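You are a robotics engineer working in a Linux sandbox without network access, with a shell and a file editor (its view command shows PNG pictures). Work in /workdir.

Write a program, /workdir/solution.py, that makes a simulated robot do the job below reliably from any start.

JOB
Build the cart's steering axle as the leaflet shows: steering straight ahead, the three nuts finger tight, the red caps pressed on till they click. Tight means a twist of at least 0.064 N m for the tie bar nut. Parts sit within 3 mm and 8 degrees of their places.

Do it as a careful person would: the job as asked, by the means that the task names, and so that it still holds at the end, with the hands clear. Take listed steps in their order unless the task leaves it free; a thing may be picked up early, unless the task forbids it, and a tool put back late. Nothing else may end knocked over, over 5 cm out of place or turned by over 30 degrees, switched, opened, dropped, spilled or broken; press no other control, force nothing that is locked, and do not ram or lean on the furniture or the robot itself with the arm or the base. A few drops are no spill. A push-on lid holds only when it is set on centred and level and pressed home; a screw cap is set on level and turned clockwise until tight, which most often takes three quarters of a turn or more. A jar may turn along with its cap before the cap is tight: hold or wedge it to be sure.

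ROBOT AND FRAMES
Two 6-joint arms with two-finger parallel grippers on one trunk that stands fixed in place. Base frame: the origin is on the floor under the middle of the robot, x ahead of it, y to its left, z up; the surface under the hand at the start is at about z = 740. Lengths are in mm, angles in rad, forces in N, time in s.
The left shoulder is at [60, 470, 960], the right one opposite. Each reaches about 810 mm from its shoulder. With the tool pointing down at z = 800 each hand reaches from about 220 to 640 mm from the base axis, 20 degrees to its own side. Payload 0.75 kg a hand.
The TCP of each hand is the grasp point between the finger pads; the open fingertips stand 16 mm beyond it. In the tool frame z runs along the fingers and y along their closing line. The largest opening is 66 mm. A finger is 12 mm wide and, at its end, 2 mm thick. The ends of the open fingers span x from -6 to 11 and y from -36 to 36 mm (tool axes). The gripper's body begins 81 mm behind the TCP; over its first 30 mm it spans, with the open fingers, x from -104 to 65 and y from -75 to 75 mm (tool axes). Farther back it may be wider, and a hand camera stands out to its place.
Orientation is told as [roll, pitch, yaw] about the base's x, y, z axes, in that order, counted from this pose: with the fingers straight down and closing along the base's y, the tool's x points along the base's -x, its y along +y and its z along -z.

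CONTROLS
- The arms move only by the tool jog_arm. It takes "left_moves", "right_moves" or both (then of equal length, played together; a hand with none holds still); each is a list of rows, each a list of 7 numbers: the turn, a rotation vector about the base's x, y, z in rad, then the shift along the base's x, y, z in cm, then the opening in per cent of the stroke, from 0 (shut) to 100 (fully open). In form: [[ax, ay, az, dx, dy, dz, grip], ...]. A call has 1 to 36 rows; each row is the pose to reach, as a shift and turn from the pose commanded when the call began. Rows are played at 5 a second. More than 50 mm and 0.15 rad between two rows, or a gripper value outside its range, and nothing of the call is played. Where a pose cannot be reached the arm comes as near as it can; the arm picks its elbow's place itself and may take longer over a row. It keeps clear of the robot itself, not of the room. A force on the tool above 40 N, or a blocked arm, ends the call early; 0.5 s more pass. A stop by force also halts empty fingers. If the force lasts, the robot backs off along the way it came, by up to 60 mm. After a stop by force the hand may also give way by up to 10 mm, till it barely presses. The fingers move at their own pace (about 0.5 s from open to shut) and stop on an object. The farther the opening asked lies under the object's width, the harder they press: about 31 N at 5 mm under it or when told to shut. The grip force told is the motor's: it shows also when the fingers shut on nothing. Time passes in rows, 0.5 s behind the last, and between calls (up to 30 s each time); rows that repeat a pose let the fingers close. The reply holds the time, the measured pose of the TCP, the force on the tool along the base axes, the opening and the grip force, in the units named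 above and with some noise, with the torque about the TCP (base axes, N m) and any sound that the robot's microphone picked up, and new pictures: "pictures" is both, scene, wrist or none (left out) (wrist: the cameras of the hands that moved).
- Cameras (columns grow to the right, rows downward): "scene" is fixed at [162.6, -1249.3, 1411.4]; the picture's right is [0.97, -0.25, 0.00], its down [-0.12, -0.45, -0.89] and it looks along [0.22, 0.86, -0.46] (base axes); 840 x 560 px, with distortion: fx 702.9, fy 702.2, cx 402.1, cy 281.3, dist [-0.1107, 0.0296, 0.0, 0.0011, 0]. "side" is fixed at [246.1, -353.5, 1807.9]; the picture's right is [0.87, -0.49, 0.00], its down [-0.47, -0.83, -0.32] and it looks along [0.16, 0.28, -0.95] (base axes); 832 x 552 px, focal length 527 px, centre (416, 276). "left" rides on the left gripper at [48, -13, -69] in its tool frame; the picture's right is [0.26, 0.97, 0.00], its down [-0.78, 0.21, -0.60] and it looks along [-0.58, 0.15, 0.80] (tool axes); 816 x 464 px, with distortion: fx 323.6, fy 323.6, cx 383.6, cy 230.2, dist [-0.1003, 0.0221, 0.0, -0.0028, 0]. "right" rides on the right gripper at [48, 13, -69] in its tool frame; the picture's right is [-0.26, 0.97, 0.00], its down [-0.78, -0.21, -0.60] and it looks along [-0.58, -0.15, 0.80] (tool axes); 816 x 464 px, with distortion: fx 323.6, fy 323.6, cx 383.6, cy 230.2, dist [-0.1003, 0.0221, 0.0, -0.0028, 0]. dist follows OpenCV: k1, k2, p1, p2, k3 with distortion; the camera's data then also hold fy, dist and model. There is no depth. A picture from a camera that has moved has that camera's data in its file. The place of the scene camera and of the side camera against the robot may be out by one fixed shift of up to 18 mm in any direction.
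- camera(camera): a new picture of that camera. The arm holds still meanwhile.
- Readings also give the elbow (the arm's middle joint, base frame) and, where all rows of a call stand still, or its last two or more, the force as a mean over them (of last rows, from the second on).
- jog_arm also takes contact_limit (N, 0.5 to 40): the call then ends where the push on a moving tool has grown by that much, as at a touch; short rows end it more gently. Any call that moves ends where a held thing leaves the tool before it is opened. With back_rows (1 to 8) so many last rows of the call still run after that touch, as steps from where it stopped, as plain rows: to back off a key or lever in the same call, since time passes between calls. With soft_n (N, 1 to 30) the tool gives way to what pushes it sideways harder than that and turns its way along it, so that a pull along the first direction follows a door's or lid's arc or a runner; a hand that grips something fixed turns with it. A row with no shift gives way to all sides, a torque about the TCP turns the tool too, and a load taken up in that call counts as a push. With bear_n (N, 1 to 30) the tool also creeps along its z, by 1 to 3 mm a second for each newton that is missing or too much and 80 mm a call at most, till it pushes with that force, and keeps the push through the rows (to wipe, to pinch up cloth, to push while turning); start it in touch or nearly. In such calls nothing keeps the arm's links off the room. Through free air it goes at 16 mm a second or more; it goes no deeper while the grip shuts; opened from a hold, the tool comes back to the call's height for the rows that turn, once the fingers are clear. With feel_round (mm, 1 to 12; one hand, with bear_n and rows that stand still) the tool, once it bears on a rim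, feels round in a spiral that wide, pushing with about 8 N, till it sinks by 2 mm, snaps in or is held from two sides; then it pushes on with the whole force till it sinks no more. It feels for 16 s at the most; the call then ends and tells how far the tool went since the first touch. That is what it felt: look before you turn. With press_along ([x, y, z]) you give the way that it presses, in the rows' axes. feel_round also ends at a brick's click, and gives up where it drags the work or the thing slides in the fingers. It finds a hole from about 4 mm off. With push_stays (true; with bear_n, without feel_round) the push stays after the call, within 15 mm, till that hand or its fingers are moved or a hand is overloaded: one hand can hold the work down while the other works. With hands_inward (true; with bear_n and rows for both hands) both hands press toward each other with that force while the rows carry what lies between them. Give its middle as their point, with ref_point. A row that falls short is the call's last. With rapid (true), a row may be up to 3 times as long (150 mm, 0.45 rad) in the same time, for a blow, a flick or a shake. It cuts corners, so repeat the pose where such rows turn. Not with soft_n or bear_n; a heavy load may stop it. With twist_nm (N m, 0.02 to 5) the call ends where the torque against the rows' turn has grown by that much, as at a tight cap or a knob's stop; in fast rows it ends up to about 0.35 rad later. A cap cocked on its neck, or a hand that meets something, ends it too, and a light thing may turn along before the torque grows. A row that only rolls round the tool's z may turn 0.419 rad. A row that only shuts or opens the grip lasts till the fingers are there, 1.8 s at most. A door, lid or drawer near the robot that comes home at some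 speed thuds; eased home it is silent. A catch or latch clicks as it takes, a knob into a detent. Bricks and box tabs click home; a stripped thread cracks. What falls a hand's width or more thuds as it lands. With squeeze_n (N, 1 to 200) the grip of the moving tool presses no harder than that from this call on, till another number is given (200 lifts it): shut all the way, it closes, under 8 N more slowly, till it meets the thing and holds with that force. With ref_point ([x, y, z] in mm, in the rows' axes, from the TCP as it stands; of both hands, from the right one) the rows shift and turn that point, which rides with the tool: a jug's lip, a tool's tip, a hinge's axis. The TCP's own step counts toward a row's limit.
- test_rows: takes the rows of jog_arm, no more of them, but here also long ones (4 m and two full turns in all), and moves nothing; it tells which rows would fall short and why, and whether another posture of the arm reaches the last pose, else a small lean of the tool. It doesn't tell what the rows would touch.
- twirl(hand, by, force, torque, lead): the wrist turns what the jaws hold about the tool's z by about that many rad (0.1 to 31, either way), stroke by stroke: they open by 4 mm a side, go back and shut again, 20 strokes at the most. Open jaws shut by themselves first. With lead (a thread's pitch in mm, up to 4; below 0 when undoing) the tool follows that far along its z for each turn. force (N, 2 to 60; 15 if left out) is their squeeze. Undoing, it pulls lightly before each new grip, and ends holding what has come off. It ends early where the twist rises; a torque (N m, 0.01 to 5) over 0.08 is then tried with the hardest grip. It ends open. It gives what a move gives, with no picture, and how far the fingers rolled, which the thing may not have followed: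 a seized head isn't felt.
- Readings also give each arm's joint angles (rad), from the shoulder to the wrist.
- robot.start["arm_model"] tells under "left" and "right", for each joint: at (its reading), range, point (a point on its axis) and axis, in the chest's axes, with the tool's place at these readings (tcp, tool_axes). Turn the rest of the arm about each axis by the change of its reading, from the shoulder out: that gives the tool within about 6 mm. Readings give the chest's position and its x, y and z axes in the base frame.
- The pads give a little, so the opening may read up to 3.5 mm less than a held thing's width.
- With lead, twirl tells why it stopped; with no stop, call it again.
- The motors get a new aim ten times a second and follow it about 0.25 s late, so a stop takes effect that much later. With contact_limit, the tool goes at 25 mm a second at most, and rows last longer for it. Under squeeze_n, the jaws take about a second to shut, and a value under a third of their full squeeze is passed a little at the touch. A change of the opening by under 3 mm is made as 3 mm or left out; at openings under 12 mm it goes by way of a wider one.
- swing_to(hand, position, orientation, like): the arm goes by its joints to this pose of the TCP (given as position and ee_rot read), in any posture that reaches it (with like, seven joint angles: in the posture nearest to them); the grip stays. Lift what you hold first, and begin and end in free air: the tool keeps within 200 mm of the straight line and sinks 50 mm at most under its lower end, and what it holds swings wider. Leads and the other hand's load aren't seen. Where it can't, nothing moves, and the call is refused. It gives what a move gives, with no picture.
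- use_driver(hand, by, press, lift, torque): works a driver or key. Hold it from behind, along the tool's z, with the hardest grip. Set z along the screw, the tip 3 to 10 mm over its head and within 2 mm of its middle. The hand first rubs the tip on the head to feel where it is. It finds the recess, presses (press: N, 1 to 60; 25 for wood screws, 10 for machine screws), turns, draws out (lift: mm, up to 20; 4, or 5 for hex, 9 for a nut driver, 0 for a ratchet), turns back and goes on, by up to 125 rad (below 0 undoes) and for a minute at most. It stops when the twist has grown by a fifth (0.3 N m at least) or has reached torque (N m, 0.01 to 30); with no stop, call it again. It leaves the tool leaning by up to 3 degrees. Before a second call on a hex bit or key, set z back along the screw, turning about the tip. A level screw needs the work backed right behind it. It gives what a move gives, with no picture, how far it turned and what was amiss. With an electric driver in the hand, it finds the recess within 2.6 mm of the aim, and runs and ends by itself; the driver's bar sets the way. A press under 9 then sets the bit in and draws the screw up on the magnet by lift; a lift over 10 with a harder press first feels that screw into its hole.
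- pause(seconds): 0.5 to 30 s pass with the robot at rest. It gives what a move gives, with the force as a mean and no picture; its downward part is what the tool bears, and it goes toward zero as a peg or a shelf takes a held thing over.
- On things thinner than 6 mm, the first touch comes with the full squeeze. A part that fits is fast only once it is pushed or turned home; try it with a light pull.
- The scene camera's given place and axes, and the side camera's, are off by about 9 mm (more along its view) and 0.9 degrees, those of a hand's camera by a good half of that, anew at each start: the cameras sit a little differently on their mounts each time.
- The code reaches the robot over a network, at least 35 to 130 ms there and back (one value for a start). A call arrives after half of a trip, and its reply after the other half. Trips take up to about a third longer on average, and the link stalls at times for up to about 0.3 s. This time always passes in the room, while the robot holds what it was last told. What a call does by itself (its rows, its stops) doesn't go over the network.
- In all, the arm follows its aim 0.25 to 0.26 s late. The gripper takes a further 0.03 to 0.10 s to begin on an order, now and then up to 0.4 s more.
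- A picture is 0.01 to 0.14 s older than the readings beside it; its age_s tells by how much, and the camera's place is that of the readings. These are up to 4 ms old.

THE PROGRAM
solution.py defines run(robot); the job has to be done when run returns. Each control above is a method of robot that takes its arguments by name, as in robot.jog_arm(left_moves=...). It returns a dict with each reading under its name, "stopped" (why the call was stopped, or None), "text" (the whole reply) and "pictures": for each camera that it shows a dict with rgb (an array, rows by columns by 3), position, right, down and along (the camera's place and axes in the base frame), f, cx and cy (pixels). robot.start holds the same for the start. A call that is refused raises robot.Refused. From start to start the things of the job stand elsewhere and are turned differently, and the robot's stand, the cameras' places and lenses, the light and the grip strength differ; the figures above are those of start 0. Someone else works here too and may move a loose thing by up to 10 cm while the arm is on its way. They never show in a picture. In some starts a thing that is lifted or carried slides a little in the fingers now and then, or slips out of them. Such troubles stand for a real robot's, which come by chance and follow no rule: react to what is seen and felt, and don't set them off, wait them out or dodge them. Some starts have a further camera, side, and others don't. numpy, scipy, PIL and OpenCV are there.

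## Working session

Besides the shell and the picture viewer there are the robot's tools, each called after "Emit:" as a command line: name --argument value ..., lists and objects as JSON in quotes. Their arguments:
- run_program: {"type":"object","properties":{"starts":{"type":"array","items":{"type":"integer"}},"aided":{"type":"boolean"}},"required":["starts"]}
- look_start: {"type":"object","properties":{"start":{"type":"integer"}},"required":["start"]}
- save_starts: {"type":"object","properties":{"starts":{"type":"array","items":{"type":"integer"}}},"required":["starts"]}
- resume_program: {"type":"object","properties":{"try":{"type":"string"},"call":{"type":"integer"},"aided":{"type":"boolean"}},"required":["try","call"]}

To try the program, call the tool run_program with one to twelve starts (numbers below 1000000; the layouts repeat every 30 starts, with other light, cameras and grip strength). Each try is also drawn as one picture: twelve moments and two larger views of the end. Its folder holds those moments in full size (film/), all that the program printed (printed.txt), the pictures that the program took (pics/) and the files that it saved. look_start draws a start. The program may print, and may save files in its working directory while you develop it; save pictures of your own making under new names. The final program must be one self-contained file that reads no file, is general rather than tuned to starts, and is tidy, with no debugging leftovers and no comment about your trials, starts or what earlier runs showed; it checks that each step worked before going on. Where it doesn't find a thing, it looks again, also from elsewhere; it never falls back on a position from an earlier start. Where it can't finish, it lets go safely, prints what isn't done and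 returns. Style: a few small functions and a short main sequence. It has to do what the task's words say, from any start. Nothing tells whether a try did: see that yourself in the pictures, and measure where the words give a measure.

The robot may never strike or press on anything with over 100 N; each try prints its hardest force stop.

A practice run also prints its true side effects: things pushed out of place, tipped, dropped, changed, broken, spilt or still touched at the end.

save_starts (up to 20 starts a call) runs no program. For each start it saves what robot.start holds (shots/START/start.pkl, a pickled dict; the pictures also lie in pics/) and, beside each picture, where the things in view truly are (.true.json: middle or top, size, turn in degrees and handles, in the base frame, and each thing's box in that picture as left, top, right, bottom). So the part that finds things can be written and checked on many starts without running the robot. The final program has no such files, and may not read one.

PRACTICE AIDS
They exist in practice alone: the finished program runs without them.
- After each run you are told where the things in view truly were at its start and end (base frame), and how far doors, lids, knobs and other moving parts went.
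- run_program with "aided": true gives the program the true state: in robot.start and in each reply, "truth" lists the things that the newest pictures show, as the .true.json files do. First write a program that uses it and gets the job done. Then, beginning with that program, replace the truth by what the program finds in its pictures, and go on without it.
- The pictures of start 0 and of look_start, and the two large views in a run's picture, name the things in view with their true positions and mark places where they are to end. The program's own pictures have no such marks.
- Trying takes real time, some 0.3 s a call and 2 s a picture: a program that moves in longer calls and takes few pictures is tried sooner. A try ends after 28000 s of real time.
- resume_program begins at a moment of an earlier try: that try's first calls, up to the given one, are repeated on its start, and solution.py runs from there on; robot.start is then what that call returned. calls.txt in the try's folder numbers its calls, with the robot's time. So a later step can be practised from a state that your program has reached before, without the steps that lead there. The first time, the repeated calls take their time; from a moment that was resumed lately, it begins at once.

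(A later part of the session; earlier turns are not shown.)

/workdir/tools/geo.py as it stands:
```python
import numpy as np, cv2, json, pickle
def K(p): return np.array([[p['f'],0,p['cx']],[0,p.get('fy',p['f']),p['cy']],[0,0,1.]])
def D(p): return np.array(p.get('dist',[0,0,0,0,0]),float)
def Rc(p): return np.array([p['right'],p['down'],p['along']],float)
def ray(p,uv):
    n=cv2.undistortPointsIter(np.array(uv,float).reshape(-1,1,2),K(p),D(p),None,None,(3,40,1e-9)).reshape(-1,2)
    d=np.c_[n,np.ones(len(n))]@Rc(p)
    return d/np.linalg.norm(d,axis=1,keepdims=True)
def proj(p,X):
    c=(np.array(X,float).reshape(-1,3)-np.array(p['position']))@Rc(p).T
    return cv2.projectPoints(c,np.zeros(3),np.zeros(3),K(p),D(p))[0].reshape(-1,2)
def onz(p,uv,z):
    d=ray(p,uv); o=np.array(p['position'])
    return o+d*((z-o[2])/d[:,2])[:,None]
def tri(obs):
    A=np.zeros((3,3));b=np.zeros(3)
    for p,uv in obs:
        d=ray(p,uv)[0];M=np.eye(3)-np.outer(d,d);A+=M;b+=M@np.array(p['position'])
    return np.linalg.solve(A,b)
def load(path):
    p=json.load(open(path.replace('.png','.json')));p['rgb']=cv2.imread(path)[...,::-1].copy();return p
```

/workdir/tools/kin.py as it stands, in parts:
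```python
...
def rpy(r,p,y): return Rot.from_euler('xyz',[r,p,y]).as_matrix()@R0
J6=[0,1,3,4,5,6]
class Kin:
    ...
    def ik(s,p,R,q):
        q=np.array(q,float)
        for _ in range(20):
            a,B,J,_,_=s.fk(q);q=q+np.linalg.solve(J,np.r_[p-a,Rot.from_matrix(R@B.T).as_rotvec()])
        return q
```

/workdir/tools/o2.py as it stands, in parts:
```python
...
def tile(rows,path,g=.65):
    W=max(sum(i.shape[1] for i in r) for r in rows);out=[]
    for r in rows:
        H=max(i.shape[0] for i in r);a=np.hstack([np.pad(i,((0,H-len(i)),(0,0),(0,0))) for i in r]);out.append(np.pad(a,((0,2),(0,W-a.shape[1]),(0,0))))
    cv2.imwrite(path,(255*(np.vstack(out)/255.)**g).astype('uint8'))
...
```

```bash
cd /workdir; cat tools/jigfit.py; cat tools/kin.py; cat tools/fingerfit.py; cat tools/exp1.py; cat tools/mock.py tools/exp.sh tools/watchdog.txt
```

```text
import sys,os; sys.path.insert(0,'/workdir/tools')
import ortho, pickle
exec(open('/workdir/src/a_geometry.py').read()); exec(open('/workdir/src/c_view.py').read())
SIGNALS={'black':lambda r,g,b:-(r/200)**GAM*200/12,'board':lambda r,g,b:g/4,'block':lambda r,g,b:-g/8,'steel':lambda r,g,b:(b+10)/(r+10)*25,'top':lambda r,g,b:(b+10)/(r+10)*25}
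CONTRASTS={'black':{'board','table','block'},'board':{'table'},'block':{'board'},'steel':{'pin','board','block','black','table'}}
GAM=float(sys.argv[1]);np.set_printoptions(precision=2,suppress=True,linewidth=200)
P=dict(bw=12.5,bh=25,br=2.,bl=165,ty=85,tw=14,tl=44.5,th=3,tz=0,tr=4,kw=10,kh=18,kl=110,kg=.5,x0=-134,x1=184,y0=-419,y1=419,pr=4.8,ph=75,pc=.1,bx=152,by=0,bz=14,bt=4,tw2=11,tb=17,hx=-95,hy=-125,hr=12.5,hh=18)
def model(p):
    class o: pass
    o.__dict__; globals().update({'_'+k:v for k,v in p.items()})
    S=[box('table',-230,500,-700,600,-40,-12,50),box('board',_x0,_x1,_y0,_y1,-12,0,10)]
    sec=rounded(-_bw,_bw,0,_bh,_br);S.append(Solid('black',np.vstack([np.c_[sec[:,0],np.full(len(sec),y),sec[:,1]] for y in(-_bl,_bl)])))
    for s in(-1,1):
        S.append(plate('black',_tz,_th,rounded(-_tl,_tl,s*_ty-_tw,s*_ty+_tw,_tr)))
        e=_bl+_kg;a=_bw+_kg
        S.append(box('block',-a-_kw,a+_kw,s*e,s*(e+_kw),0,_kh))
        for t in(-1,1): S.append(box('block',t*a,t*(a+_kw),s*_kl,s*e,0,_kh))
    for y in(-140,0,140):
        S.append(lathe('pin',[(6,_bh),(6,_ph-1.5),(4.6,_ph-.3)],0,y));S.append(lathe('steel',[(_pr,_ph-.3),(_pr,_ph-_pc),(_pr-_pc,_ph)],0,y))
    S.append(plate('black',_bz,_bz+_bt,circle(_bx,_by-140,_tw2),circle(_bx,_by+140,_tw2)))
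    S.append(plate('black',_bz,_bz+_bt,circle(_bx,_by,_tb),circle(_bx,_by+25,_tw2),circle(_bx,_by-25,_tw2)))
    S.append(lathe('block',[(_hr,0),(_hr,_hh)],_hx,_hy))
    return S
def draw(v,E,T=np.eye(4),s=2):
    im=cv2.resize(v.rgb[...,::-1],None,fx=s,fy=s,interpolation=cv2.INTER_CUBIC)
    own,n,pl,f=E
    for a,b,k in zip(v.pixels(carry(T,own)),v.distort(pl),f):
        cv2.circle(im,tuple(((a+.5)*s-.5).round().astype(int)),1,(0,255,0) if k else (255,0,255),-1)
        if k: cv2.line(im,tuple(((a+.5)*s-.5).round().astype(int)),tuple(((b+.5)*s-.5).round().astype(int)),(0,0,255))
    return im
if __name__=='__main__':
    C=ortho.cams(x=(23,-36.5,22,4.5,6,4.3,-4.2));V=[]
    for c in C:
        v=View(c,pose(c['position']-[427,-51,755.5],Rotation.from_matrix(np.array([c['right'],c['down'],c['along']]).T).as_matrix()),[]);v.mask=c['mask'];V.append(v)
    def ed(v,S,reach):
        E=v.edges(S,np.eye(4),[(S,np.eye(4))],reach);u=v.pixels(E[0]).round().astype(int);k=v.mask[u[:,1],u[:,0]]>0;v.signals={}
        return tuple(a[k] for a in E)
    free=[k for k in P if k not in('bz','tz','kg','br','tr','pc','bt','tb','bl')]
    W=np.zeros(7)
    for it,reach in enumerate([8,5,3,3,2.5,2.5,2.5]):
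        S=model(P);Es=[ed(v,S,reach) for v in V];allP=np.vstack([E[0][E[3]] for E in Es])
        # derivative of each sample by each parameter: move of the nearest sample in the changed model
        from scipy.spatial import cKDTree
        base=np.vstack([s.samples[0] for s in S]);sid=np.repeat(np.arange(len(S)),[len(s.samples[0]) for s in S]);idx=cKDTree(base).query(allP)[1];dP=[]
        for k in free:
            S2=model({**P,k:P[k]+.01});b2=np.vstack([s.samples[0] for s in S2]);d=np.zeros_like(base)
            for i,s in enumerate(S2): d[sid==i]=s.samples[0][cKDTree(s.samples[0]).query(base[sid==i])[1]]-base[sid==i]
            d[norm(d,axis=1)>.03]=0;dP.append(d[idx]/.01)
        dP=np.array(dP)
        def mis(x):
            Pts=allP+np.tensordot(x[7:],dP,1);Pts=Pts*(1+x[6]/1e3)@turn(x[3:6]/1e3).T+x[:3];o=0;out=[]
            for v,E in zip(V,Es):
                n=E[3].sum();out.append(((v.flat(Pts[o:o+n])-E[2][E[3]])*E[1][E[3]]).sum(1)*323);o+=n
            return np.concatenate(out)
        n=7+len(free);x,cov=solve(mis,np.zeros(n),np.zeros(n),np.where(np.arange(n)==6,1e-3,5.),max(reach/3,.7),6)
        for k,d in zip(free,x[7:]): P[k]+=d
        Ti=inverse(nudge(np.r_[x[:3],x[3:6]/1e3]))
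        for v in V: v.camera=Ti@v.camera;v.camera[:3,3]/=1+x[6]/1e3
        print(it,x[:7],len(allP),'med',np.median(abs(mis(x))).round(3))
    print({k:round(float(v),2) for k,v in P.items()})
    for c,v in zip(C,V): c['position']=v.eye;c['right'],c['down'],c['along']=v.camera[:3,:3].T
    pickle.dump(C,open('/workdir/v/cams006.pkl','wb'))
    S=model(P);cv2.imwrite('/workdir/v/a.png',np.vstack([draw(V[i],ed(V[i],S,3)) for i in(0,47)]))
import numpy as np
from scipy.spatial.transform import Rotation as Rot
R0=np.diag([-1.,1,-1])
def rpy(r,p,y): return Rot.from_euler('xyz',[r,p,y]).as_matrix()@R0
J6=[0,1,3,4,5,6]
class Kin:
    def __init__(s,m):
        s.at=np.array(m['at'])[J6];s.pt=np.array(m['point'])[J6]+[0,0,960];s.ax=np.array(m['axis'])[J6];s.ax/=np.linalg.norm(s.ax,axis=1)[:,None]
        s.p=np.array(m['tcp'])+[0,0,960];s.R=Rot.from_matrix(np.array(m['tool_axes']).T).as_matrix()
    def fk(s,q):
        R=np.eye(3);t=np.zeros(3);A=[];P=[]
        for a,p,d in zip(s.ax,s.pt,q-s.at):
            A.append(R@a);P.append(R@p+t);r=Rot.from_rotvec(a*d).as_matrix();t=R@(p-r@p)+t;R=R@r
        p=R@s.p+t;A=np.array(A);P=np.array(P)
        return p,R@s.R,np.vstack([np.cross(A,p-P).T,A.T]),A,P
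    def ik(s,p,R,q):
        q=np.array(q,float)
        for _ in range(20):
            a,B,J,_,_=s.fk(q);q=q+np.linalg.solve(J,np.r_[p-a,Rot.from_matrix(R@B.T).as_rotvec()])
        return q
import sys,os; sys.path.insert(0,'/workdir/tools')
import pickle, kin
exec(open('/workdir/src/a_geometry.py').read()); exec(open('/workdir/src/c_view.py').read())
from scipy.spatial import cKDTree
SIGNALS={'black':lambda r,g,b:-(r/200)**1.6*200/12}
CONTRASTS={'black':{''}}
np.set_printoptions(precision=2,suppress=True,linewidth=200)
M={('006_start0','left'):[4.9,-5.1,-5.0,-6.5,3.9,-6.8],('006_start0','right'):[-1.7,-2.4,7.6,-11,-3.1,-31.7],('007_start13','left'):[4.3,1.3,-1.6,-5.6,3.9,-9.6],('007_start13','right'):[-3.4,-.1,3.2,-7.8,-.2,-23.9]}
V=[]
for ci,((run,h),m) in enumerate(M.items()):
    d=pickle.load(open(f'/workdir/runs/{run}/log.pkl','rb'));m=np.array(m)
    for e in d['log']:
        if e['hand']!=h or not(e['tag']=='grip' and e['g']>0 or e['tag']=='view' and int(e['img'][2:5])%8==0): continue
        T=pose(e[h+'_position'],kin.rpy(*e[h+'_ee_rot']));c=dict(e['cam']);c['rgb']=cv2.imread(f'/workdir/runs/{run}/'+e['img'])[...,::-1]
        Cn=inverse(T)@pose(c['position'],np.array([c['right'],c['down'],c['along']]).T)
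        v=View(c,pose(Cn[:3,3]+m[:3],turn(m[3:]/1e3)@Cn[:3,:3]),[]);v.ci=ci;v.op=e[h+'_opening'];V.append(v)
P=dict(tx0=-5,tx1=5,tz=16,ty=1.5,i0=0,i1=0,bx0=-9,bx1=16,by=16,bx2=16,cx=12,cz=-34,cr=12,cy=20,rx0=-13,rx1=20,ry=24)
if os.path.exists('/workdir/v/finger.pkl'): P=pickle.load(open('/workdir/v/finger.pkl','rb'))
def model(p,s):
    globals().update({'_'+k:v for k,v in p.items()})
    def H(pts): return Solid('black',np.array(pts)*[1,s,1],1.)
    def rect(x0,x1,y0,y1,z): return [(x,y,z) for x in(x0,x1) for y in(y0,y1)]
    c=circle(_cx,_cz,_cr,24)
    return [H(rect(_tx0,_tx1,_i0,_ty,_tz)+rect(_bx0,_bx1,_i1,_by,-25)),H([(x,y,z) for x,z in c for y in(_i1,_cy)]),H(rect(_bx0,_bx2,_i1,_by,-25)+rect(_rx0,_rx1,_i1,_ry,-81))]
roll=np.zeros(4)
for it,reach in enumerate([int(a) for a in sys.argv[1:]]):
    S={s:model(P,s) for s in(-1,1)};free=list(P);rows=[]
    der={}
    for s in S:
        base=np.vstack([a.samples[0] for a in S[s]]);dP=[]
        for k in free:
            d=np.vstack([b.samples[0][cKDTree(b.samples[0]).query(a.samples[0])[1]]-a.samples[0] for a,b in zip(S[s],model({**P,k:P[k]+.002},s))]);d[norm(d,axis=1)>.006]=0;dP.append(d/.002)
        der[s]=cKDTree(base),np.array(dP)
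    for v in V:
        sc=[(S[s],pose([0,s*v.op/2,0])) for s in S]
        for s,(so,T) in zip(S,sc):
            E=v.edges(so,T,sc,reach);rows.append((v,T,E,der[s][1][:,der[s][0].query(E[0])[1]]))
    def mis(x): return np.concatenate([v.misses((E[0]+np.tensordot(x[4:],d,1),)+E[1:],T,pose(rotation=turn(Z*x[v.ci]/200))@v.camera) for v,T,E,d in rows])
    n=4+len(free);x,_=solve(mis,np.zeros(n),np.zeros(n),np.full(n,3.),max(reach/3,.7),8)
    for k,d in zip(free,x[4:]): P[k]+=d
    for v in V: v.camera=pose(rotation=turn(Z*x[v.ci]/200))@v.camera
    roll+=x[:4]*5;print(it,roll,np.median(abs(mis(x))).round(2))
print({k:round(float(v),2) for k,v in P.items()});pickle.dump(P,open('/workdir/v/finger.pkl','wb'))
ims=[]
for v in[V[5],V[8],V[-1],V[-4]]:
    im=(255*(v.rgb[...,::-1]/255.)**.6).astype('uint8').copy()
    for w,T,E,d in rows:
        if w is v:
            for a in v.pixels(carry(T,E[0])): cv2.circle(im,tuple(a.round().astype(int)),1,(0,255,0),-1)
    ims.append(im)
cv2.imwrite('/workdir/v/a.png',np.vstack([np.hstack(ims[:2]),np.hstack(ims[2:])]))
import numpy as np, pickle, cv2
from scipy.spatial.transform import Rotation as Rot
R0=np.diag([-1.,1,-1])
def rpy(r,p,y): return Rot.from_euler('xyz',[r,p,y]).as_matrix()@R0
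LOG=[]
class Arm:
    def __init__(s,robot,h):
        s.r=robot;s.h=h;st=robot.start;s.sh=np.array([60,470 if h=='left' else -470,960.])
        s.p=np.array(st[h+'_position']);s.R=rpy(*st[h+'_ee_rot']);s.g=100
    def go(s,p,R,g=None,hold=1,tag='',**k):
        if g is not None:s.g=g
        d=np.array(p,float)-s.p;w=Rot.from_matrix(R@s.R.T).as_rotvec()
        n=int(max(1,np.ceil(np.linalg.norm(d)/40),np.ceil(np.linalg.norm(w)/.14)))
        rows=[[*(w*i/n),*(d*i/n/10),s.g] for i in range(1,n+1)]
        rows+=[rows[-1]]*hold
        o=s.r.jog_arm(**{s.h+'_moves':[[float(x) for x in r] for r in rows]},**k)
        s.p=np.array(p,float);s.R=R
        bad=[k for k in o if 'reach' in k]
        if bad or o['stopped']:
            print(bad,o['stopped'],p); s.p=np.array(o[s.h+'_position']);s.R=rpy(*o[s.h+'_ee_rot'])
        e={k:v for k,v in o.items() if k not in('pictures','text')}
        e.update(hand=s.h,cp=s.p.copy(),cR=s.R.copy(),tag=tag,bad=bool(bad),g=s.g)
        for c,pic in (o.get('pictures') or {}).items():
            e['cam']={k:v for k,v in pic.items() if k!='rgb'};e['img']=f'im{len(LOG):03d}.png';cv2.imwrite(e['img'],pic['rgb'][...,::-1])
        LOG.append(e)
        return o
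def run(robot):
    rng=np.random.default_rng(1)
    arms={h:Arm(robot,h) for h in('left','right')}
    try:
      for h,sg in(('left',1),('right',-1)):
        a=arms[h];b=arms['right' if h=='left' else 'left']
        b.go([330,-sg*400,1000],rpy(0,0,0))
        n=0
        for _ in range(3000):
            if n>=34: break
            look=np.array([rng.uniform(400,520),-50+sg*rng.uniform(-20,200),770])
            az=np.arctan2(look[1]-a.sh[1],look[0]-60)
            R=rpy(0,rng.uniform(-0.45,0.35),az)
            R=R@Rot.from_euler('z',rng.uniform(-1.3,1.3)).as_matrix()
            view=R@np.array([-0.38,0.15*sg,0.91]);d=rng.uniform(170,330)
            p=look-view*d-R@np.array([48,-13*sg,-69])
            W=p-200*R[:,2]
            if p[2]<885 or not 300<np.linalg.norm(W-a.sh)<580 or (p+R@[-104,0,-81])[2]<900 or (p+R@[65,0,-81])[2]<900: continue
            a.go(p,R,pictures='wrist',tag='view',hold=2);n+=1
        # small steps
        R=rpy(0,-0.2,-sg*0.8);p=np.array([440,sg*90.,900])
        a.go(p+[0,0,30],R)
        a.go(p,R)
        for ax in range(3):
            for d in [2]*4+[-2]*8+[2]*4:
                p=p+np.eye(3)[ax]*d
                a.go(p,R,hold=0,tag='step',**({'pictures':'wrist'} if len(LOG)%4==0 else {}))
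        for g in(70,45,25,10,0,100): a.go(p,R,g=g,hold=4,tag='grip',pictures='wrist')
        a.go(p+[0,0,80],R)
    finally:
        pickle.dump(dict(log=LOG,model=robot.start['arm_model']),open('log.pkl','wb'))
"""Kinematic stand-in: only to catch crashes and endless loops."""
import sys, pickle, os, importlib.util, numpy as np, tempfile
from scipy.spatial.transform import Rotation as Rot
R0=np.diag([-1.,1,-1])
class Mock:
    class Refused(Exception): pass
    def __init__(s):
        s.start=pickle.load(open('/workdir/shots/0/start.pkl','rb'));s.n=0
        s.p={h:np.array(s.start[h+'_position']) for h in('left','right')}
        s.R={h:Rot.from_euler('xyz',s.start[h+'_ee_rot']).as_matrix()@R0 for h in s.p};s.g={h:66. for h in s.p}
    def reply(s,pics=()):
        s.n+=1;o={k:v for k,v in s.start.items() if k not in('pictures','arm_model')}
        for h in s.p:
            o[h+'_position']=list(s.p[h]);o[h+'_ee_rot']=list(Rot.from_matrix(s.R[h]@R0).as_euler('xyz'));o[h+'_opening']=s.g[h]
        o['pictures']={c:dict(s.start['pictures'][c]) for c in pics};return o
    def jog_arm(s,left_moves=None,right_moves=None,pictures=None,**k):
        hs=[]
        for h,rows in(('left',left_moves),('right',right_moves)):
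            if rows is None: continue
            a=np.array([[0]*7]+rows,float);assert 1<=len(rows)<=36,len(rows)
            if not k.get('rapid'): assert np.linalg.norm(np.diff(a[:,3:6],axis=0),axis=1).max()<=5.0001
            assert 0<=a[:,6].min() and a[:,6].max()<=100
            s.p[h]=s.p[h]+a[-1,3:6]*10;s.R[h]=Rot.from_rotvec(a[-1,:3]).as_matrix()@s.R[h];s.g[h]=a[-1,6]*.66;hs.append(h)
        return s.reply(hs if pictures else ())
    def camera(s,camera): return s.reply([camera])
    def pause(s,**k): return s.reply()
    def twirl(s,**k): return s.reply()
    def test_rows(s,**k): return s.reply()
    def swing_to(s,**k): return s.reply()
if __name__=='__main__':
    spec=importlib.util.spec_from_file_location('m',os.path.abspath(sys.argv[1]));m=importlib.util.module_from_spec(spec);spec.loader.exec_module(m)
    with tempfile.TemporaryDirectory() as d:
        os.chdir(d);r=Mock();m.run(r);print('mock calls',r.n)
#!/bin/bash
# usage: exp.sh file limit_seconds : builds solution.py with the watchdog and dry-runs it
cd /workdir; cat $1 > solution.py; sed "s/LIMIT_S/$2/" tools/watchdog.txt >> solution.py; timeout 200 python3 tools/mock.py solution.py | tail -5

import threading as _th, os as _os, sys as _sys, time as _time, ctypes as _ct
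_plain_run = run
def run(robot, limit=LIMIT_S):
    main = _th.get_ident(); done = _th.Event()
    def dog():
        if not done.wait(limit):
            print('WATCHDOG', flush=True)
            _ct.pythonapi.PyThreadState_SetAsyncExc(_ct.c_ulong(main), _ct.py_object(KeyboardInterrupt))
            if not done.wait(90): _os._exit(3)
    _th.Thread(target=dog, daemon=True).start()
    t = _time.time()
    try: _plain_run(robot)
    finally:
        done.set(); print('real s', round(_time.time() - t), 'cpu s', round(_time.process_time()))
```

View /workdir/start0/pics/000_scene.png

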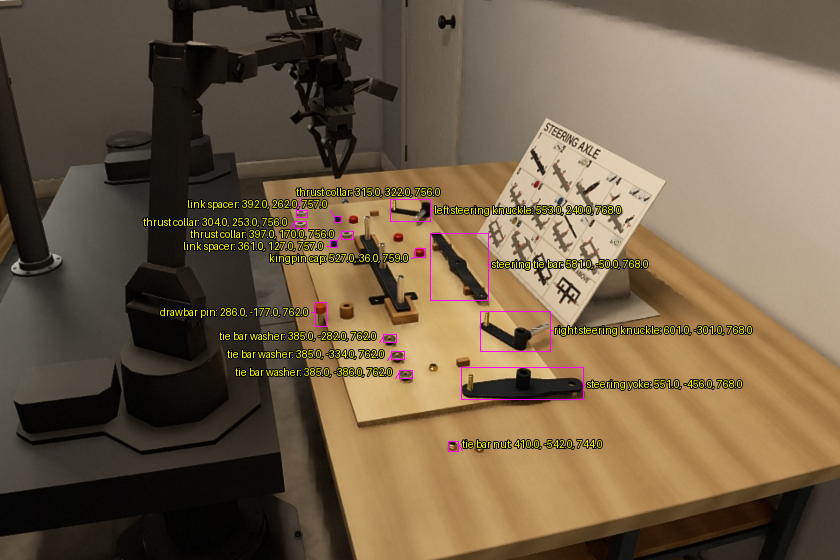

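View /workdir/start0/pics/000_side.png

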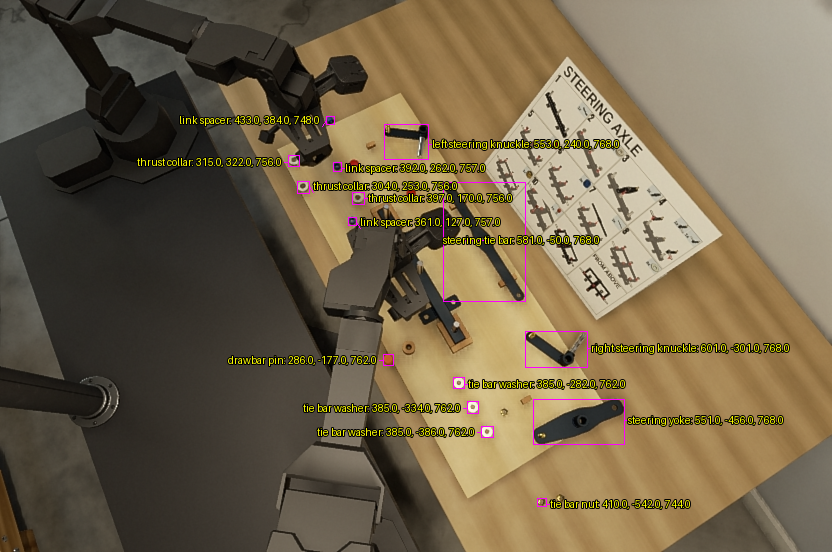

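```bash
cd /workdir; ls runs/004_start0 runs/004_start0/pics | head -80; cat shots/0/pics/*left.true.json | head -c 3000; cat tools/ortho.py tools/o2.py
```

```text
runs/004_start0:
calls.txt
film
film.png
pics
printed.txt
solution.py

runs/004_start0/pics:
000_left.json
000_left.png
000_right.json
000_right.png
000_scene.json
000_scene.png
000_side.json
000_side.png
005_right.json
005_right.png
006_right.json
006_right.png
007_right.json
007_right.png
009_right.json
009_right.png
010_right.json
010_right.png
011_right.json
011_right.png
014_right.json
014_right.png
016_right.json
016_right.png
017_right.json
017_right.png
018_right.json
018_right.png
020_right.json
020_right.png
021_right.json
021_right.png
023_right.json
023_right.png
024_right.json
024_right.png
025_right.json
025_right.png
030_left.json
030_left.png
031_left.json
031_left.png
032_left.json
032_left.png
033_left.json
033_left.png
034_left.json
034_left.png
035_left.json
035_left.png
038_left.json
038_left.png
039_left.json
039_left.png
041_left.json
041_left.png
044_left.json
044_left.png
045_left.json
045_left.png
046_left.json
046_left.png
{"time_s": 0.0, "things": [{"name": "left steering knuckle", "centre": [553.0, 240.0, 768.0], "size": [77.0, 99.0, 32.0], "yaw": 54.0, "tilt": 0, "foot_top_z": [752.0, 784.0], "box": [363, 217, 443, 268]}, {"name": "right steering knuckle", "centre": [601.0, -301.0, 768.0], "size": [77.0, 99.0, 32.0], "yaw": 23.0, "tilt": 0, "foot_top_z": [752.0, 784.0], "box": [-50, 161, 44, 189]}, {"name": "steering yoke", "centre": [551.0, -456.0, 768.0], "size": [46.0, 182.0, 32.0], "yaw": 80.0, "tilt": 0, "foot_top_z": [752.0, 784.0]}, {"name": "steering tie bar", "centre": [581.0, -50.0, 768.0], "size": [303.0, 34.0, 4.0], "yaw": -90.0, "tilt": 0, "foot_top_z": [766.0, 770.0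], "box": [84, 188, 307, 238]}, {"name": "thrust collar", "centre": [397.0, 170.0, 756.0], "size": [25.0, 24.0, 8.0], "yaw": 20.0, "tilt": 0, "foot_top_z": [752.0, 760.0], "box": [370, 106, 391, 129]}, {"name": "link spacer", "centre": [361.0, 127.0, 757.0], "size": [16.0, 15.0, 10.0], "yaw": -2.0, "tilt": 0, "foot_top_z": [752.0, 762.0], "box": [342, 70, 358, 87]}, {"name": "tie bar washer", "centre": [385.0, -282.0, 762.0], "size": [21.0, 21.0, 2.0], "yaw": -90.0, "tilt": 0, "foot_top_z": [761.0, 763.0], "box": [-71, 4, -53, 27]}, {"name": "thrust collar", "centre": [304.0, 253.0, 756.0], "size": [25.0, 24.0, 8.0], "yaw": 137.0, "tilt": 0, "foot_top_z": [752.0, 760.0], "box": [463, 41, 488, 68]}, {"name": "link spacer", "centre": [392.0, 262.0, 757.0], "size": [16.0, 15.0, 10.0], "yaw": 93.0, "tilt": 0, "foot_top_z": [752.0, 762.0], "box": [448, 123, 462, 139]}, {"name": "tie bar washer", "centre": [385.0, -334.0, 762.0], "size": [21.0, 21.0, 2.0], "yaw": -90.0, "tilt": 0, "foot_top_z": [761.0, 763.0]}, {"name": "thrust collar", "centre": [315.0, 322.0, 756.0], "size": [25.0, 24.0, 8.0], "yaw": -114.0, "tilt": 0, "foot_top_z": [752.0, 760.0], "box": [514, 69, 539, 94]}, {"name": "link spacer", "centre": [433.0, 384.0, 748.0], "size": [16.0, 15.0, 10.0], "yaw": 178.0, "tilt": 90, "foot_top_z": [740.0, 755.0], "box": [516, 169, 529, 183]}, {"name": "tie bar washer", "centre": [385.0, -386.0, 762.0], "size": [21.0, 21.0, 2.0], "yaw": -90.0, "tilt": 0, "foot_top_z": [761.0, 763.0]}, {"name": "drawbar pin", "centre": [286.0, -177.0, 762.0], "size": [20.0, 20.0, 44.0], "yaw": -132.0, "tilt": 0, "foot_top_z": [740.0, 784.0]}, {"name": "tie bar nut", "centre": [410.0, -542.0, 744.0], "size": [15.0, 13.0, 8.0], "yaw": 70.0, "tilt": 0, "foot_top_z": [740.0, 748.0]}, {"name": "kingpin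 cap", "centre": [527.0, 36.0, 759.0], "size": [22.0, 22.0, 14.0], "yaw": -104.0, "tilt": 0, "foot_top_z": [752.0, 766.0]}]}import sys; sys.path.insert(0,'/workdir/tools')
from geo import *; from kin import *
def cams(run='006_start0',x=(23,-36.5,10,0,0,3,-4.2)):
    S=pickle.load(open(f'/workdir/runs/{run}/sfm.pkl','rb'));x=np.array(x,float);Rw=Rot.from_rotvec(x[:3]/1e3).as_matrix();out=[]
    for e,R,C,n in zip(S['V'],S['R'],S['C'],S['cnt']):
        if n<50 or e['tag']!='view': continue
        c=dict(e['cam']);c['position']=Rw@(C-[450,-50,760])*(1+x[6]/1e3)+[450,-50,760]+x[3:6];c['right'],c['down'],c['along']=R@Rw.T
        c['rgb']=cv2.imread(f'/workdir/runs/{run}/'+e['img'])[...,::-1].copy();c['mask']=S['masks'][e['hand']];c['name']=e['img'];c['hand']=e['hand'];out.append(c)
    return out
def pj(c,X):
    a=(X-c['position'])@Rc(c).T;z=np.maximum(a[...,2],1);x=a[...,0]/z;y=a[...,1]/z;r=x*x+y*y;k1,k2,p1,p2,_=c['dist'];f=1+k1*r+k2*r*r
    u=(x*f+2*p1*x*y+p2*(r+2*x*x))*c['f']+c['cx'];v=(y*f+p1*(r+2*y*y)+2*p2*x*y)*c['fy']+c['cy']
    return np.where(r<4,u,-99).astype('f4'),v.astype('f4')
def sweep(C,X,q=50,n=14):
    mid=X.reshape(-1,3).mean(0);st=[]
    for c in sorted(C,key=lambda c:np.linalg.norm(c['position']-mid)):
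        u,v=pj(c,X);m=cv2.remap(c['mask'],u,v,0)>0
        if m.mean()<.3: continue
        st.append(np.where(m[...,None],cv2.remap(c['rgb'],u,v,1),np.nan).astype('f4'))
        if len(st)>=n: break
    st=np.sort(np.array(st),0);k=(np.isfinite(st).sum(0,keepdims=True)-1).clip(0)*q//100
    return np.nan_to_num(np.take_along_axis(st,k,0)[0]).astype('uint8')
def top(C,x0,x1,y0,y1,z,s,**k):
    X,Y=np.meshgrid(np.arange(x1,x0,-1/s),np.arange(y1,y0,-1/s),indexing='ij')
    im=sweep(C,np.stack([X,Y,0*X+z],-1),**k)[...,::-1].copy()
    for x in range(-(-x0//20)*20,x1,20): cv2.line(im,(0,int((x1-x)*s)),(8,int((x1-x)*s)),(0,255,0));cv2.putText(im,str(x),(9,int((x1-x)*s)+4),0,.35,(0,255,0))
    for y in range(-(-y0//20)*20,y1,20): cv2.line(im,(int((y1-y)*s),0),(int((y1-y)*s),8),(0,255,0));cv2.putText(im,str(y),(int((y1-y)*s)-10,18),0,.35,(0,255,0))
    return im
if __name__=='__main__':
    C=cams()
    cv2.imwrite('/workdir/v/a.png',np.vstack([top(C,270,640,-490,400,752,1.8,n=60),top(C,400,620,-490,400,770,1.8,n=60)]))
import sys; sys.path.insert(0,'/workdir/tools')
from ortho import *
X0=(23,-36.5,22,4.5,6,2.3,-6.5)
def side(C,o,dirn,a0,a1,z0,z1,s,**k):
    Z,A=np.meshgrid(np.arange(z1,z0,-1/s),np.arange(a0,a1,1/s),indexing='ij');d=np.array(dirn,float);d/=np.linalg.norm(d)
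    im=sweep(C,np.stack([o[0]+A*d[0],o[1]+A*d[1],Z],-1),**k)[...,::-1].copy()
    for z in range(-(-z0//10)*10,z1,10): cv2.line(im,(0,int((z1-z)*s)),(8,int((z1-z)*s)),(0,255,0));cv2.putText(im,str(z),(9,int((z1-z)*s)+4),0,.35,(0,255,0))
    for a in range(-(-a0//10)*10,a1,10): cv2.line(im,(int((a-a0)*s),0),(int((a-a0)*s),8),(0,255,0));cv2.putText(im,str(a),(int((a-a0)*s)-8,18),0,.35,(0,255,0))
    return im
def tile(rows,path,g=.65):
    W=max(sum(i.shape[1] for i in r) for r in rows);out=[]
    for r in rows:
        H=max(i.shape[0] for i in r);a=np.hstack([np.pad(i,((0,H-len(i)),(0,0),(0,0))) for i in r]);out.append(np.pad(a,((0,2),(0,W-a.shape[1]),(0,0))))
    cv2.imwrite(path,(255*(np.vstack(out)/255.)**g).astype('uint8'))
if __name__=='__main__':
    C=cams(x=X0)
    tile([[top(C,378,484,-245,145,754,4,n=30)],[top(C,400,462,-245,145,772,4,n=30)],[top(C,555,605,-245,145,770,4,n=30)],[side(C,(431,-50),(0,-1),-195,195,745,850,4,n=60)]],'/workdir/v/a.png')
```

```bash
cd /workdir; cat > /tmp/sheet.py <<'E'
import cv2,glob,numpy as np
fs=sorted(f for f in glob.glob('/workdir/runs/004_start0/pics/*.png') if '000_' not in f)
ims=[]
for f in fs:
    im=cv2.resize(cv2.imread(f)[::-1,::-1],(408,232),interpolation=cv2.INTER_AREA).copy();cv2.putText(im,f.split('/')[-1][:-4],(3,14),0,.5,(0,255,0));ims.append(im)
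while len(ims)%4: ims.append(0*ims[0])
cv2.imwrite('/workdir/v/a.png',np.vstack([np.hstack(ims[i:i+4]) for i in range(0,len(ims),4)]))
E
python3 /tmp/sheet.py
```

```text
(no output)
```

View /workdir/v/a.png

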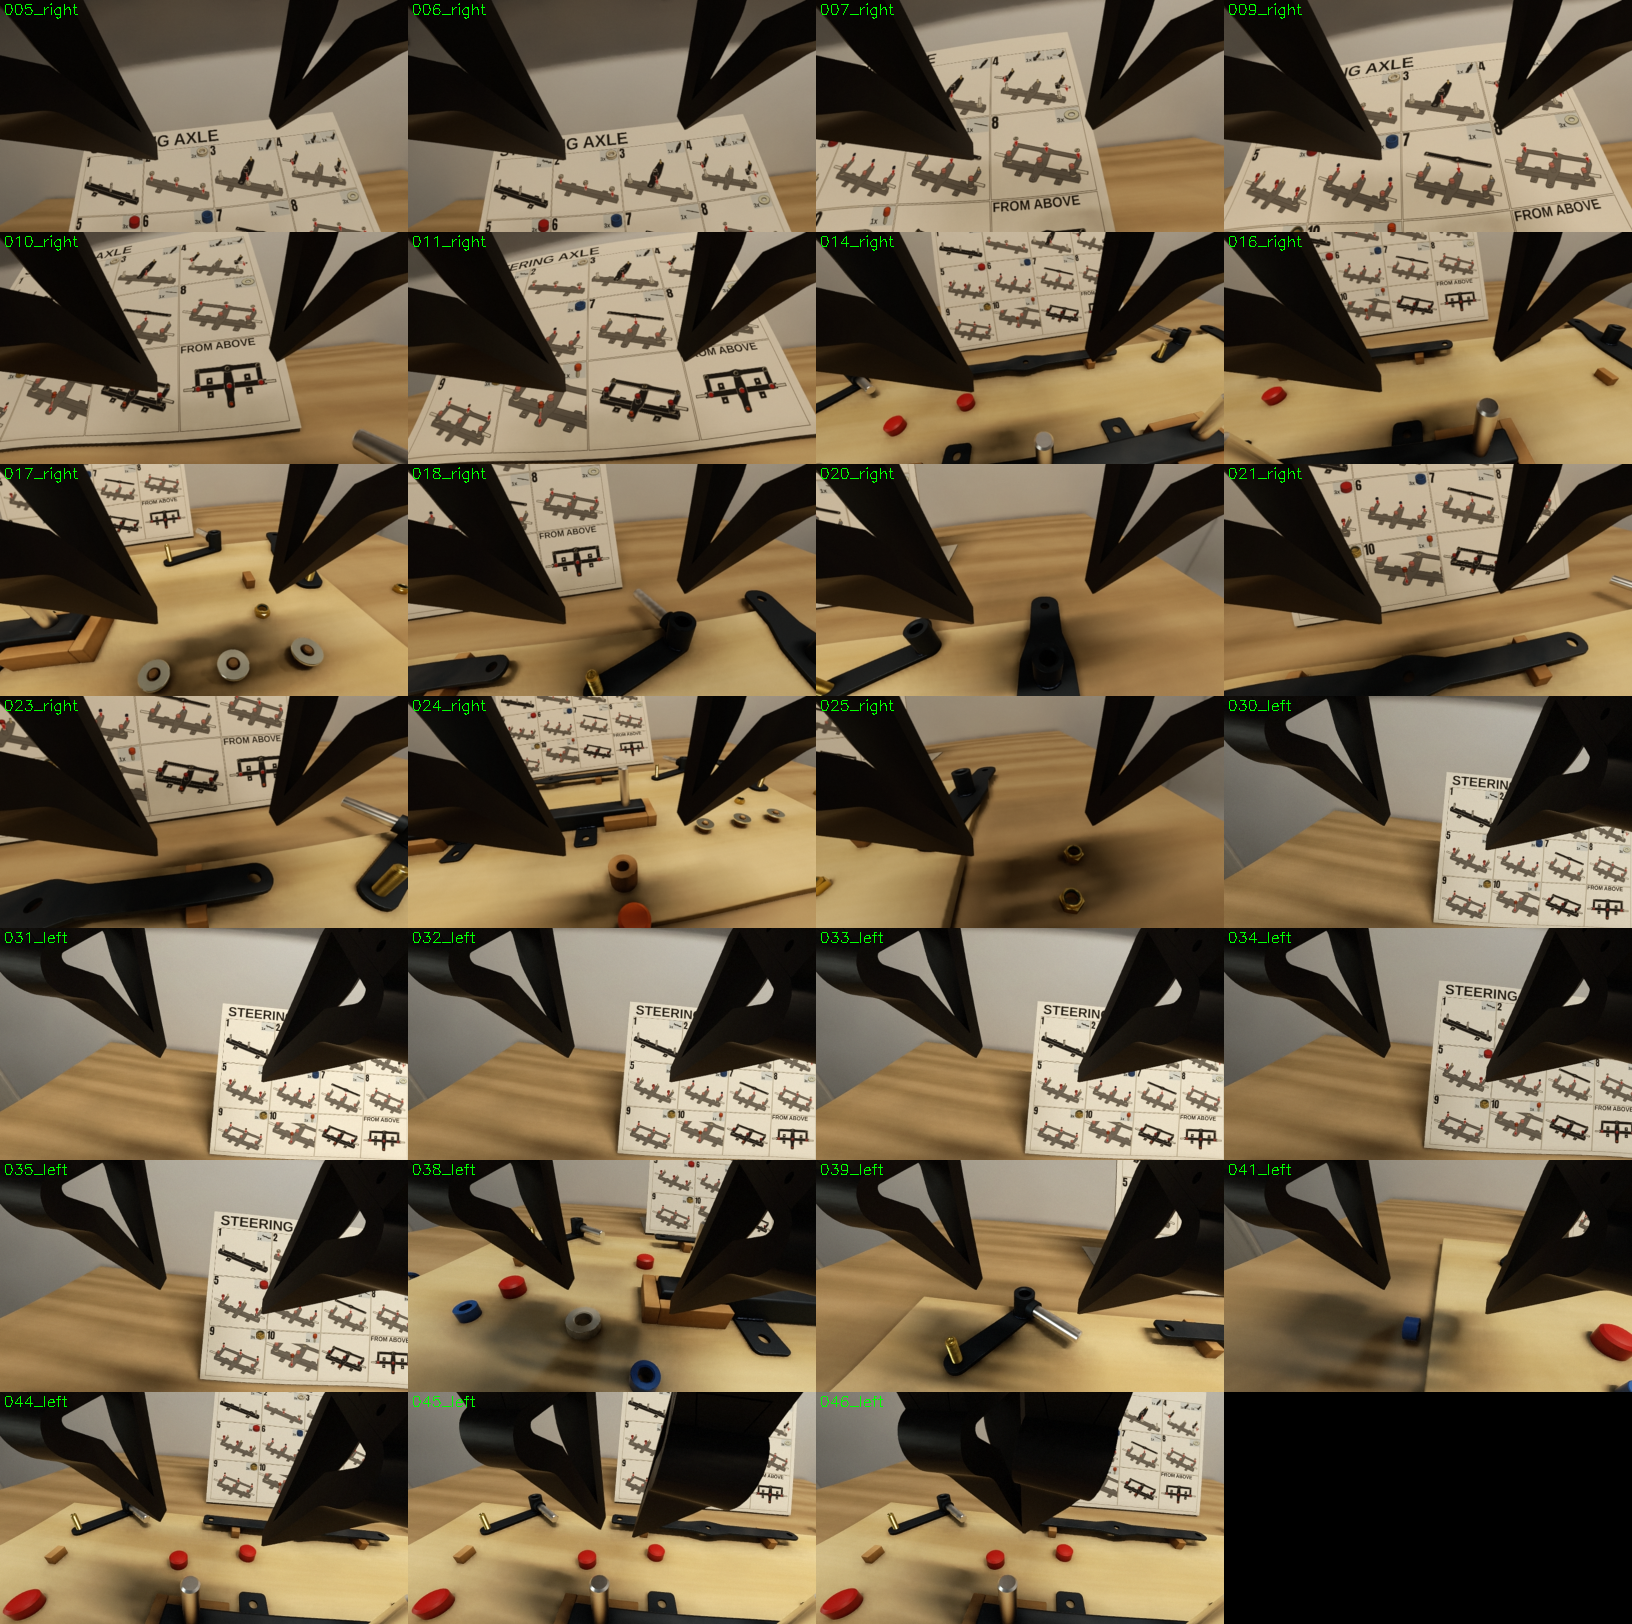

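```bash
cd /workdir; cat > /tmp/crop.py <<'E'
import cv2,glob,numpy as np,sys
sys.path.insert(0,'/workdir/tools')
from o2 import tile
def c(n,x,y,w,h,s):
    im=cv2.imread(f'/workdir/runs/004_start0/pics/{n}.png')[::-1,::-1]
    return cv2.resize(im[y:y+h,x:x+w],None,fx=s,fy=s,interpolation=cv2.INTER_CUBIC)
tile([[c('039_left',230,230,320,220,3),c('018_right',330,230,280,234,2.8)],[c('017_right',250,260,420,204,2.5),c('025_right',460,280,120,170,3),c('038_left',300,270,100,110,3.5)],[c('020_right',0,230,600,234,2),c('024_right',380,300,110,164,3)]],'/workdir/v/a.png',.55)
E
python3 /tmp/crop.py
```

```text
(no output)
```

View /workdir/v/a.png

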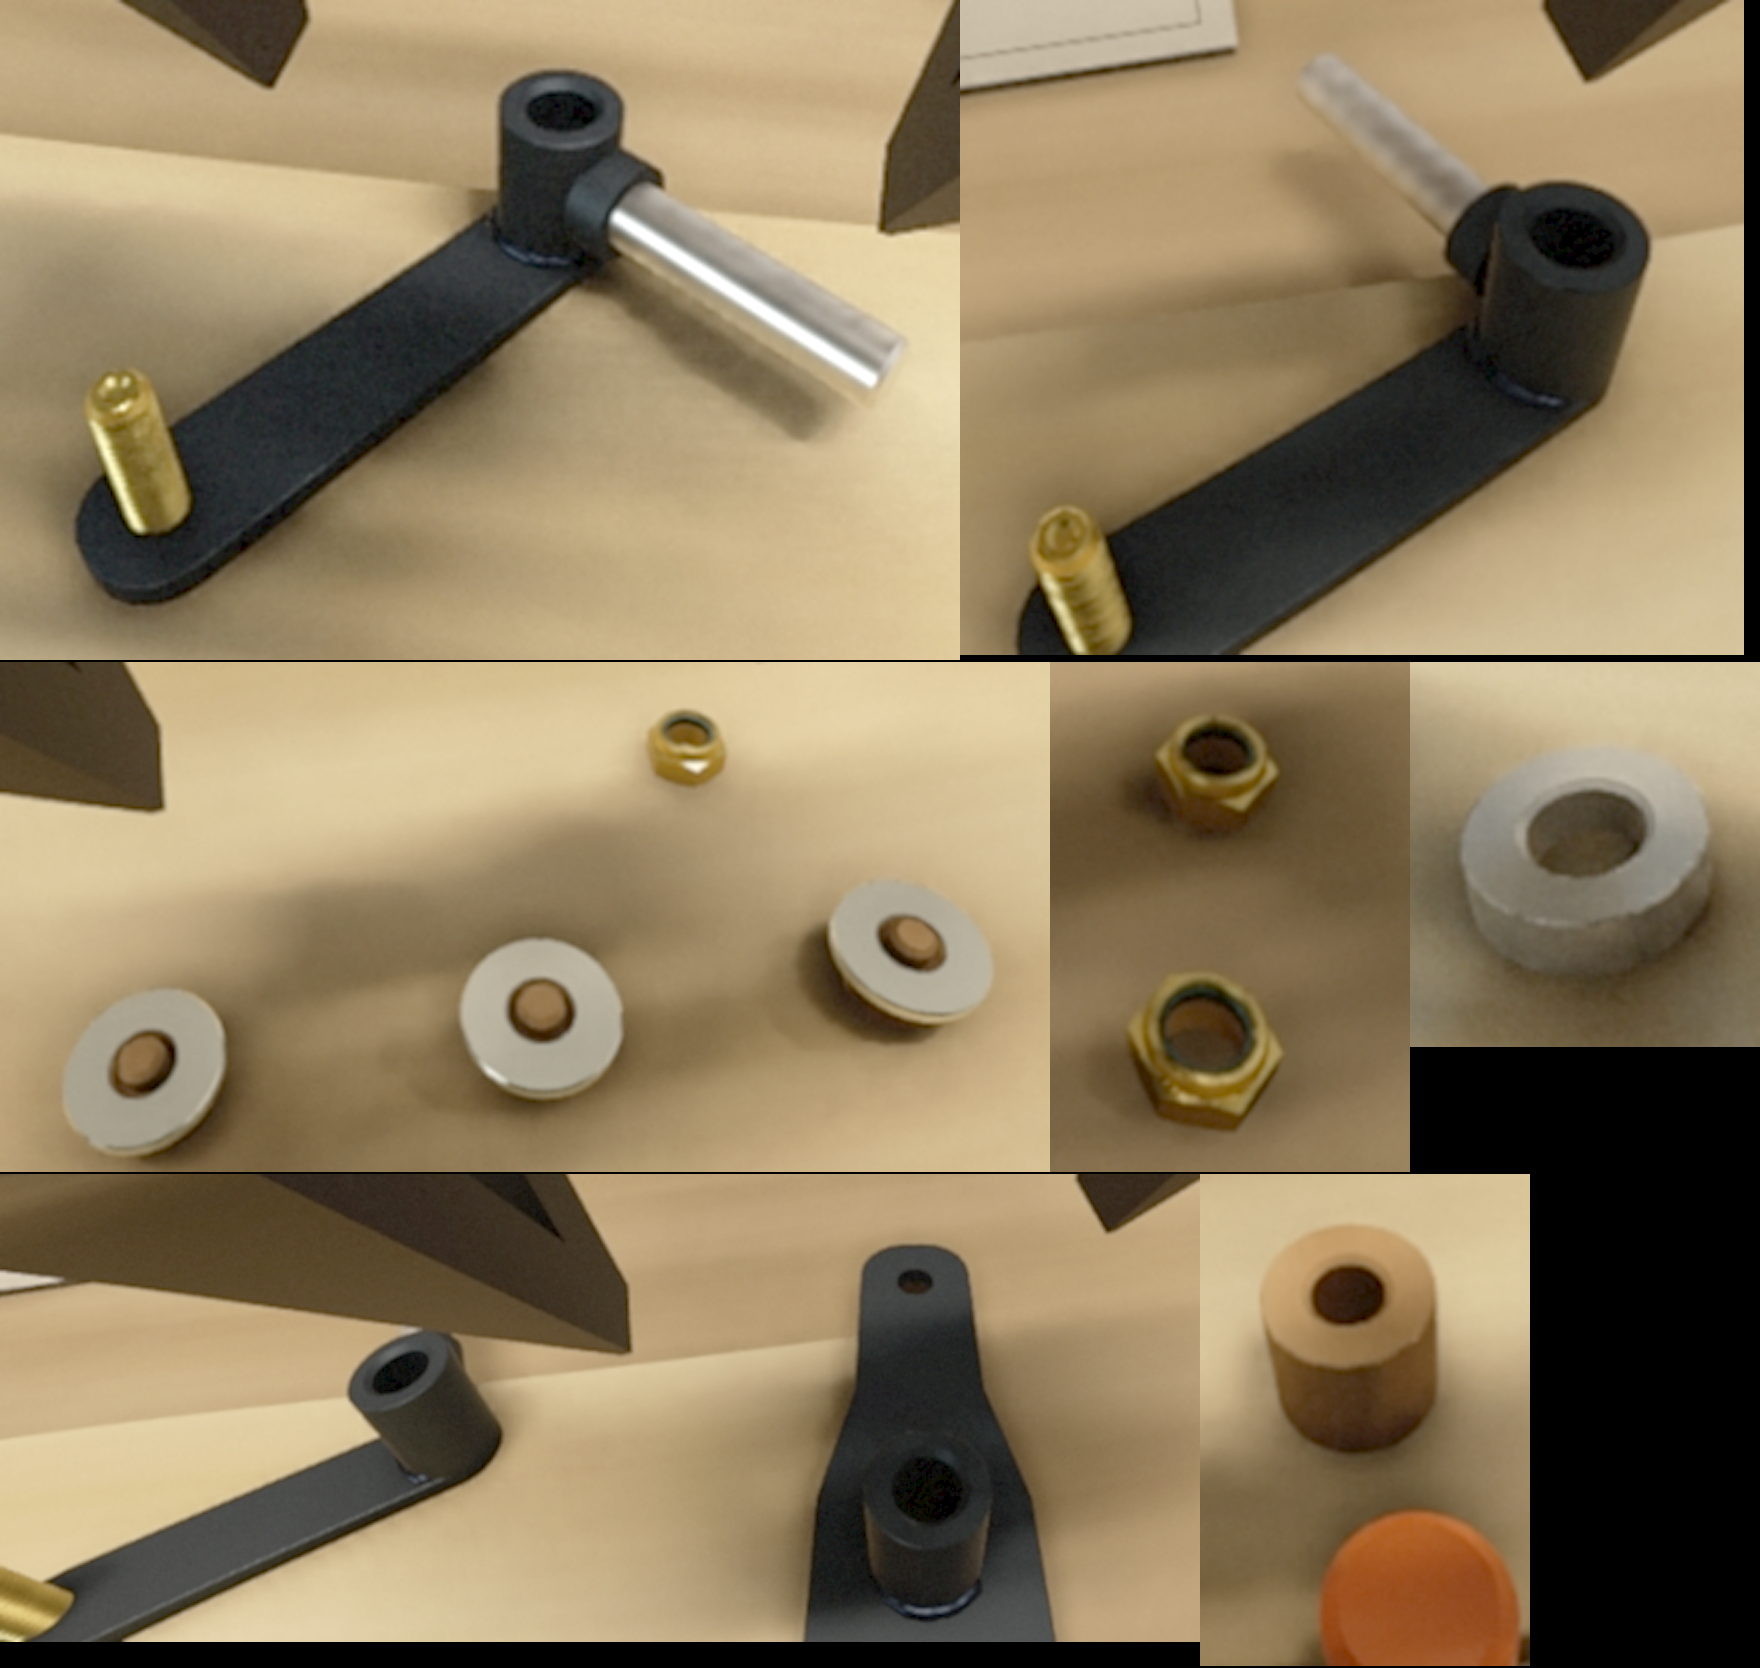

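```bash
cd /workdir; cat > /tmp/fr.py <<'E'
import sys; sys.path.insert(0,'/workdir/tools')
import pickle,numpy as np
from kin import *
np.set_printoptions(precision=1,suppress=True,linewidth=220)
d=pickle.load(open('/workdir/runs/006_start0/log.pkl','rb'))
for k,v in d['model']['left'].items(): print(k,np.round(v,3).tolist() if k not in('about',) else v)
for run in ['006_start0','007_start13','007_start22','007_start34','007_start47']:
  d=pickle.load(open(f'/workdir/runs/{run}/log.pkl','rb'))
  for h in('left','right'):
    K=Kin(d['model'][h]);L=[e for e in d['log'] if e['hand']==h];Q=[];C=[];G=[]
    for e in L:
        if e['bad']: break
        q0=np.array(e[h+'_joint angles'])[J6];q=K.ik(np.array(e[h+'_position']),rpy(*e[h+'_ee_rot']),q0);Q.append(q);C.append(K.ik(e['cp'],e['cR'],q0))
    Q=np.array(Q);C=np.array(C);lag=(Q-C)[1:]*1e3;dq=np.diff(Q,axis=0)*1e3
    st=np.array([e['tag']=='step' for e in L[1:len(Q)]])
    out=[]
    for j in range(6):
        a=lag[st&(dq[:,j]>1),j];b=lag[st&(dq[:,j]<-1),j]
        out.append(f'{np.mean(a) if len(a) else 0:5.1f}({np.std(a) if len(a) else 0:3.1f}) {np.mean(b) if len(b) else 0:5.1f}({np.std(b) if len(b) else 0:3.1f})')
    print(run,h[0],len(Q),'step',' | '.join(out));out=[]
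    for j in range(6):
        a=lag[~st&(dq[:,j]>100),j];b=lag[~st&(dq[:,j]<-100),j]
        out.append(f'{np.median(a) if len(a) else 0:5.1f}({np.std(a) if len(a) else 0:3.1f}) {np.median(b) if len(b) else 0:5.1f}({np.std(b) if len(b) else 0:3.1f})')
    print(run,h[0],len(Q),'big ',' | '.join(out))
    if run=='007_start13' and h=='left':
        for a,b in list(zip(lag[st],dq[st]))[:34]: print(a,b)
E
python3 /tmp/fr.py
```

```text
at [0.891, 0.203, 0.0, 1.302, -0.001, 1.651, 0.889]
range [[-3.054, 3.054], [-1.815, 1.222], [0.0, 0.0], [0.035, 3.107], [-3.054, 3.054], [-1.833, 2.199], [-3.054, 3.054]]
point [[60.0, 470.0, -48.1], [60.0, 470.0, 0.0], [60.0, 470.0, 0.0], [134.7, 377.6, 281.8], [260.1, 222.3, 295.0], [322.8, 144.7, 301.6], [321.9, 146.0, 196.8]]
axis [[0.0, 0.0, -1.0], [0.778, 0.628, 0.0], [0.0, 0.0, 0.0], [0.778, 0.628, 0.0], [-0.627, 0.776, -0.066], [0.778, 0.628, 0.001], [0.008, -0.012, 1.0]]Traceback (most recent call last):
  File "/tmp/fr.py", line 6, in <module>
    for k,v in d['model']['left'].items(): print(k,np.round(v,3).tolist() if k not in('about',) else v)
                                                   ~~~~~~~~^^^^^
    return _wrapfunc(a, 'round', decimals=decimals, out=out)
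    return _wrapit(obj, method, *args, **kwds)
    result = getattr(arr, method)(*args, **kwds)
numpy._core._exceptions._UFuncOutputCastingError: Cannot cast ufunc 'multiply' output from dtype('float64') to dtype('bool') with casting rule 'same_kind'
```

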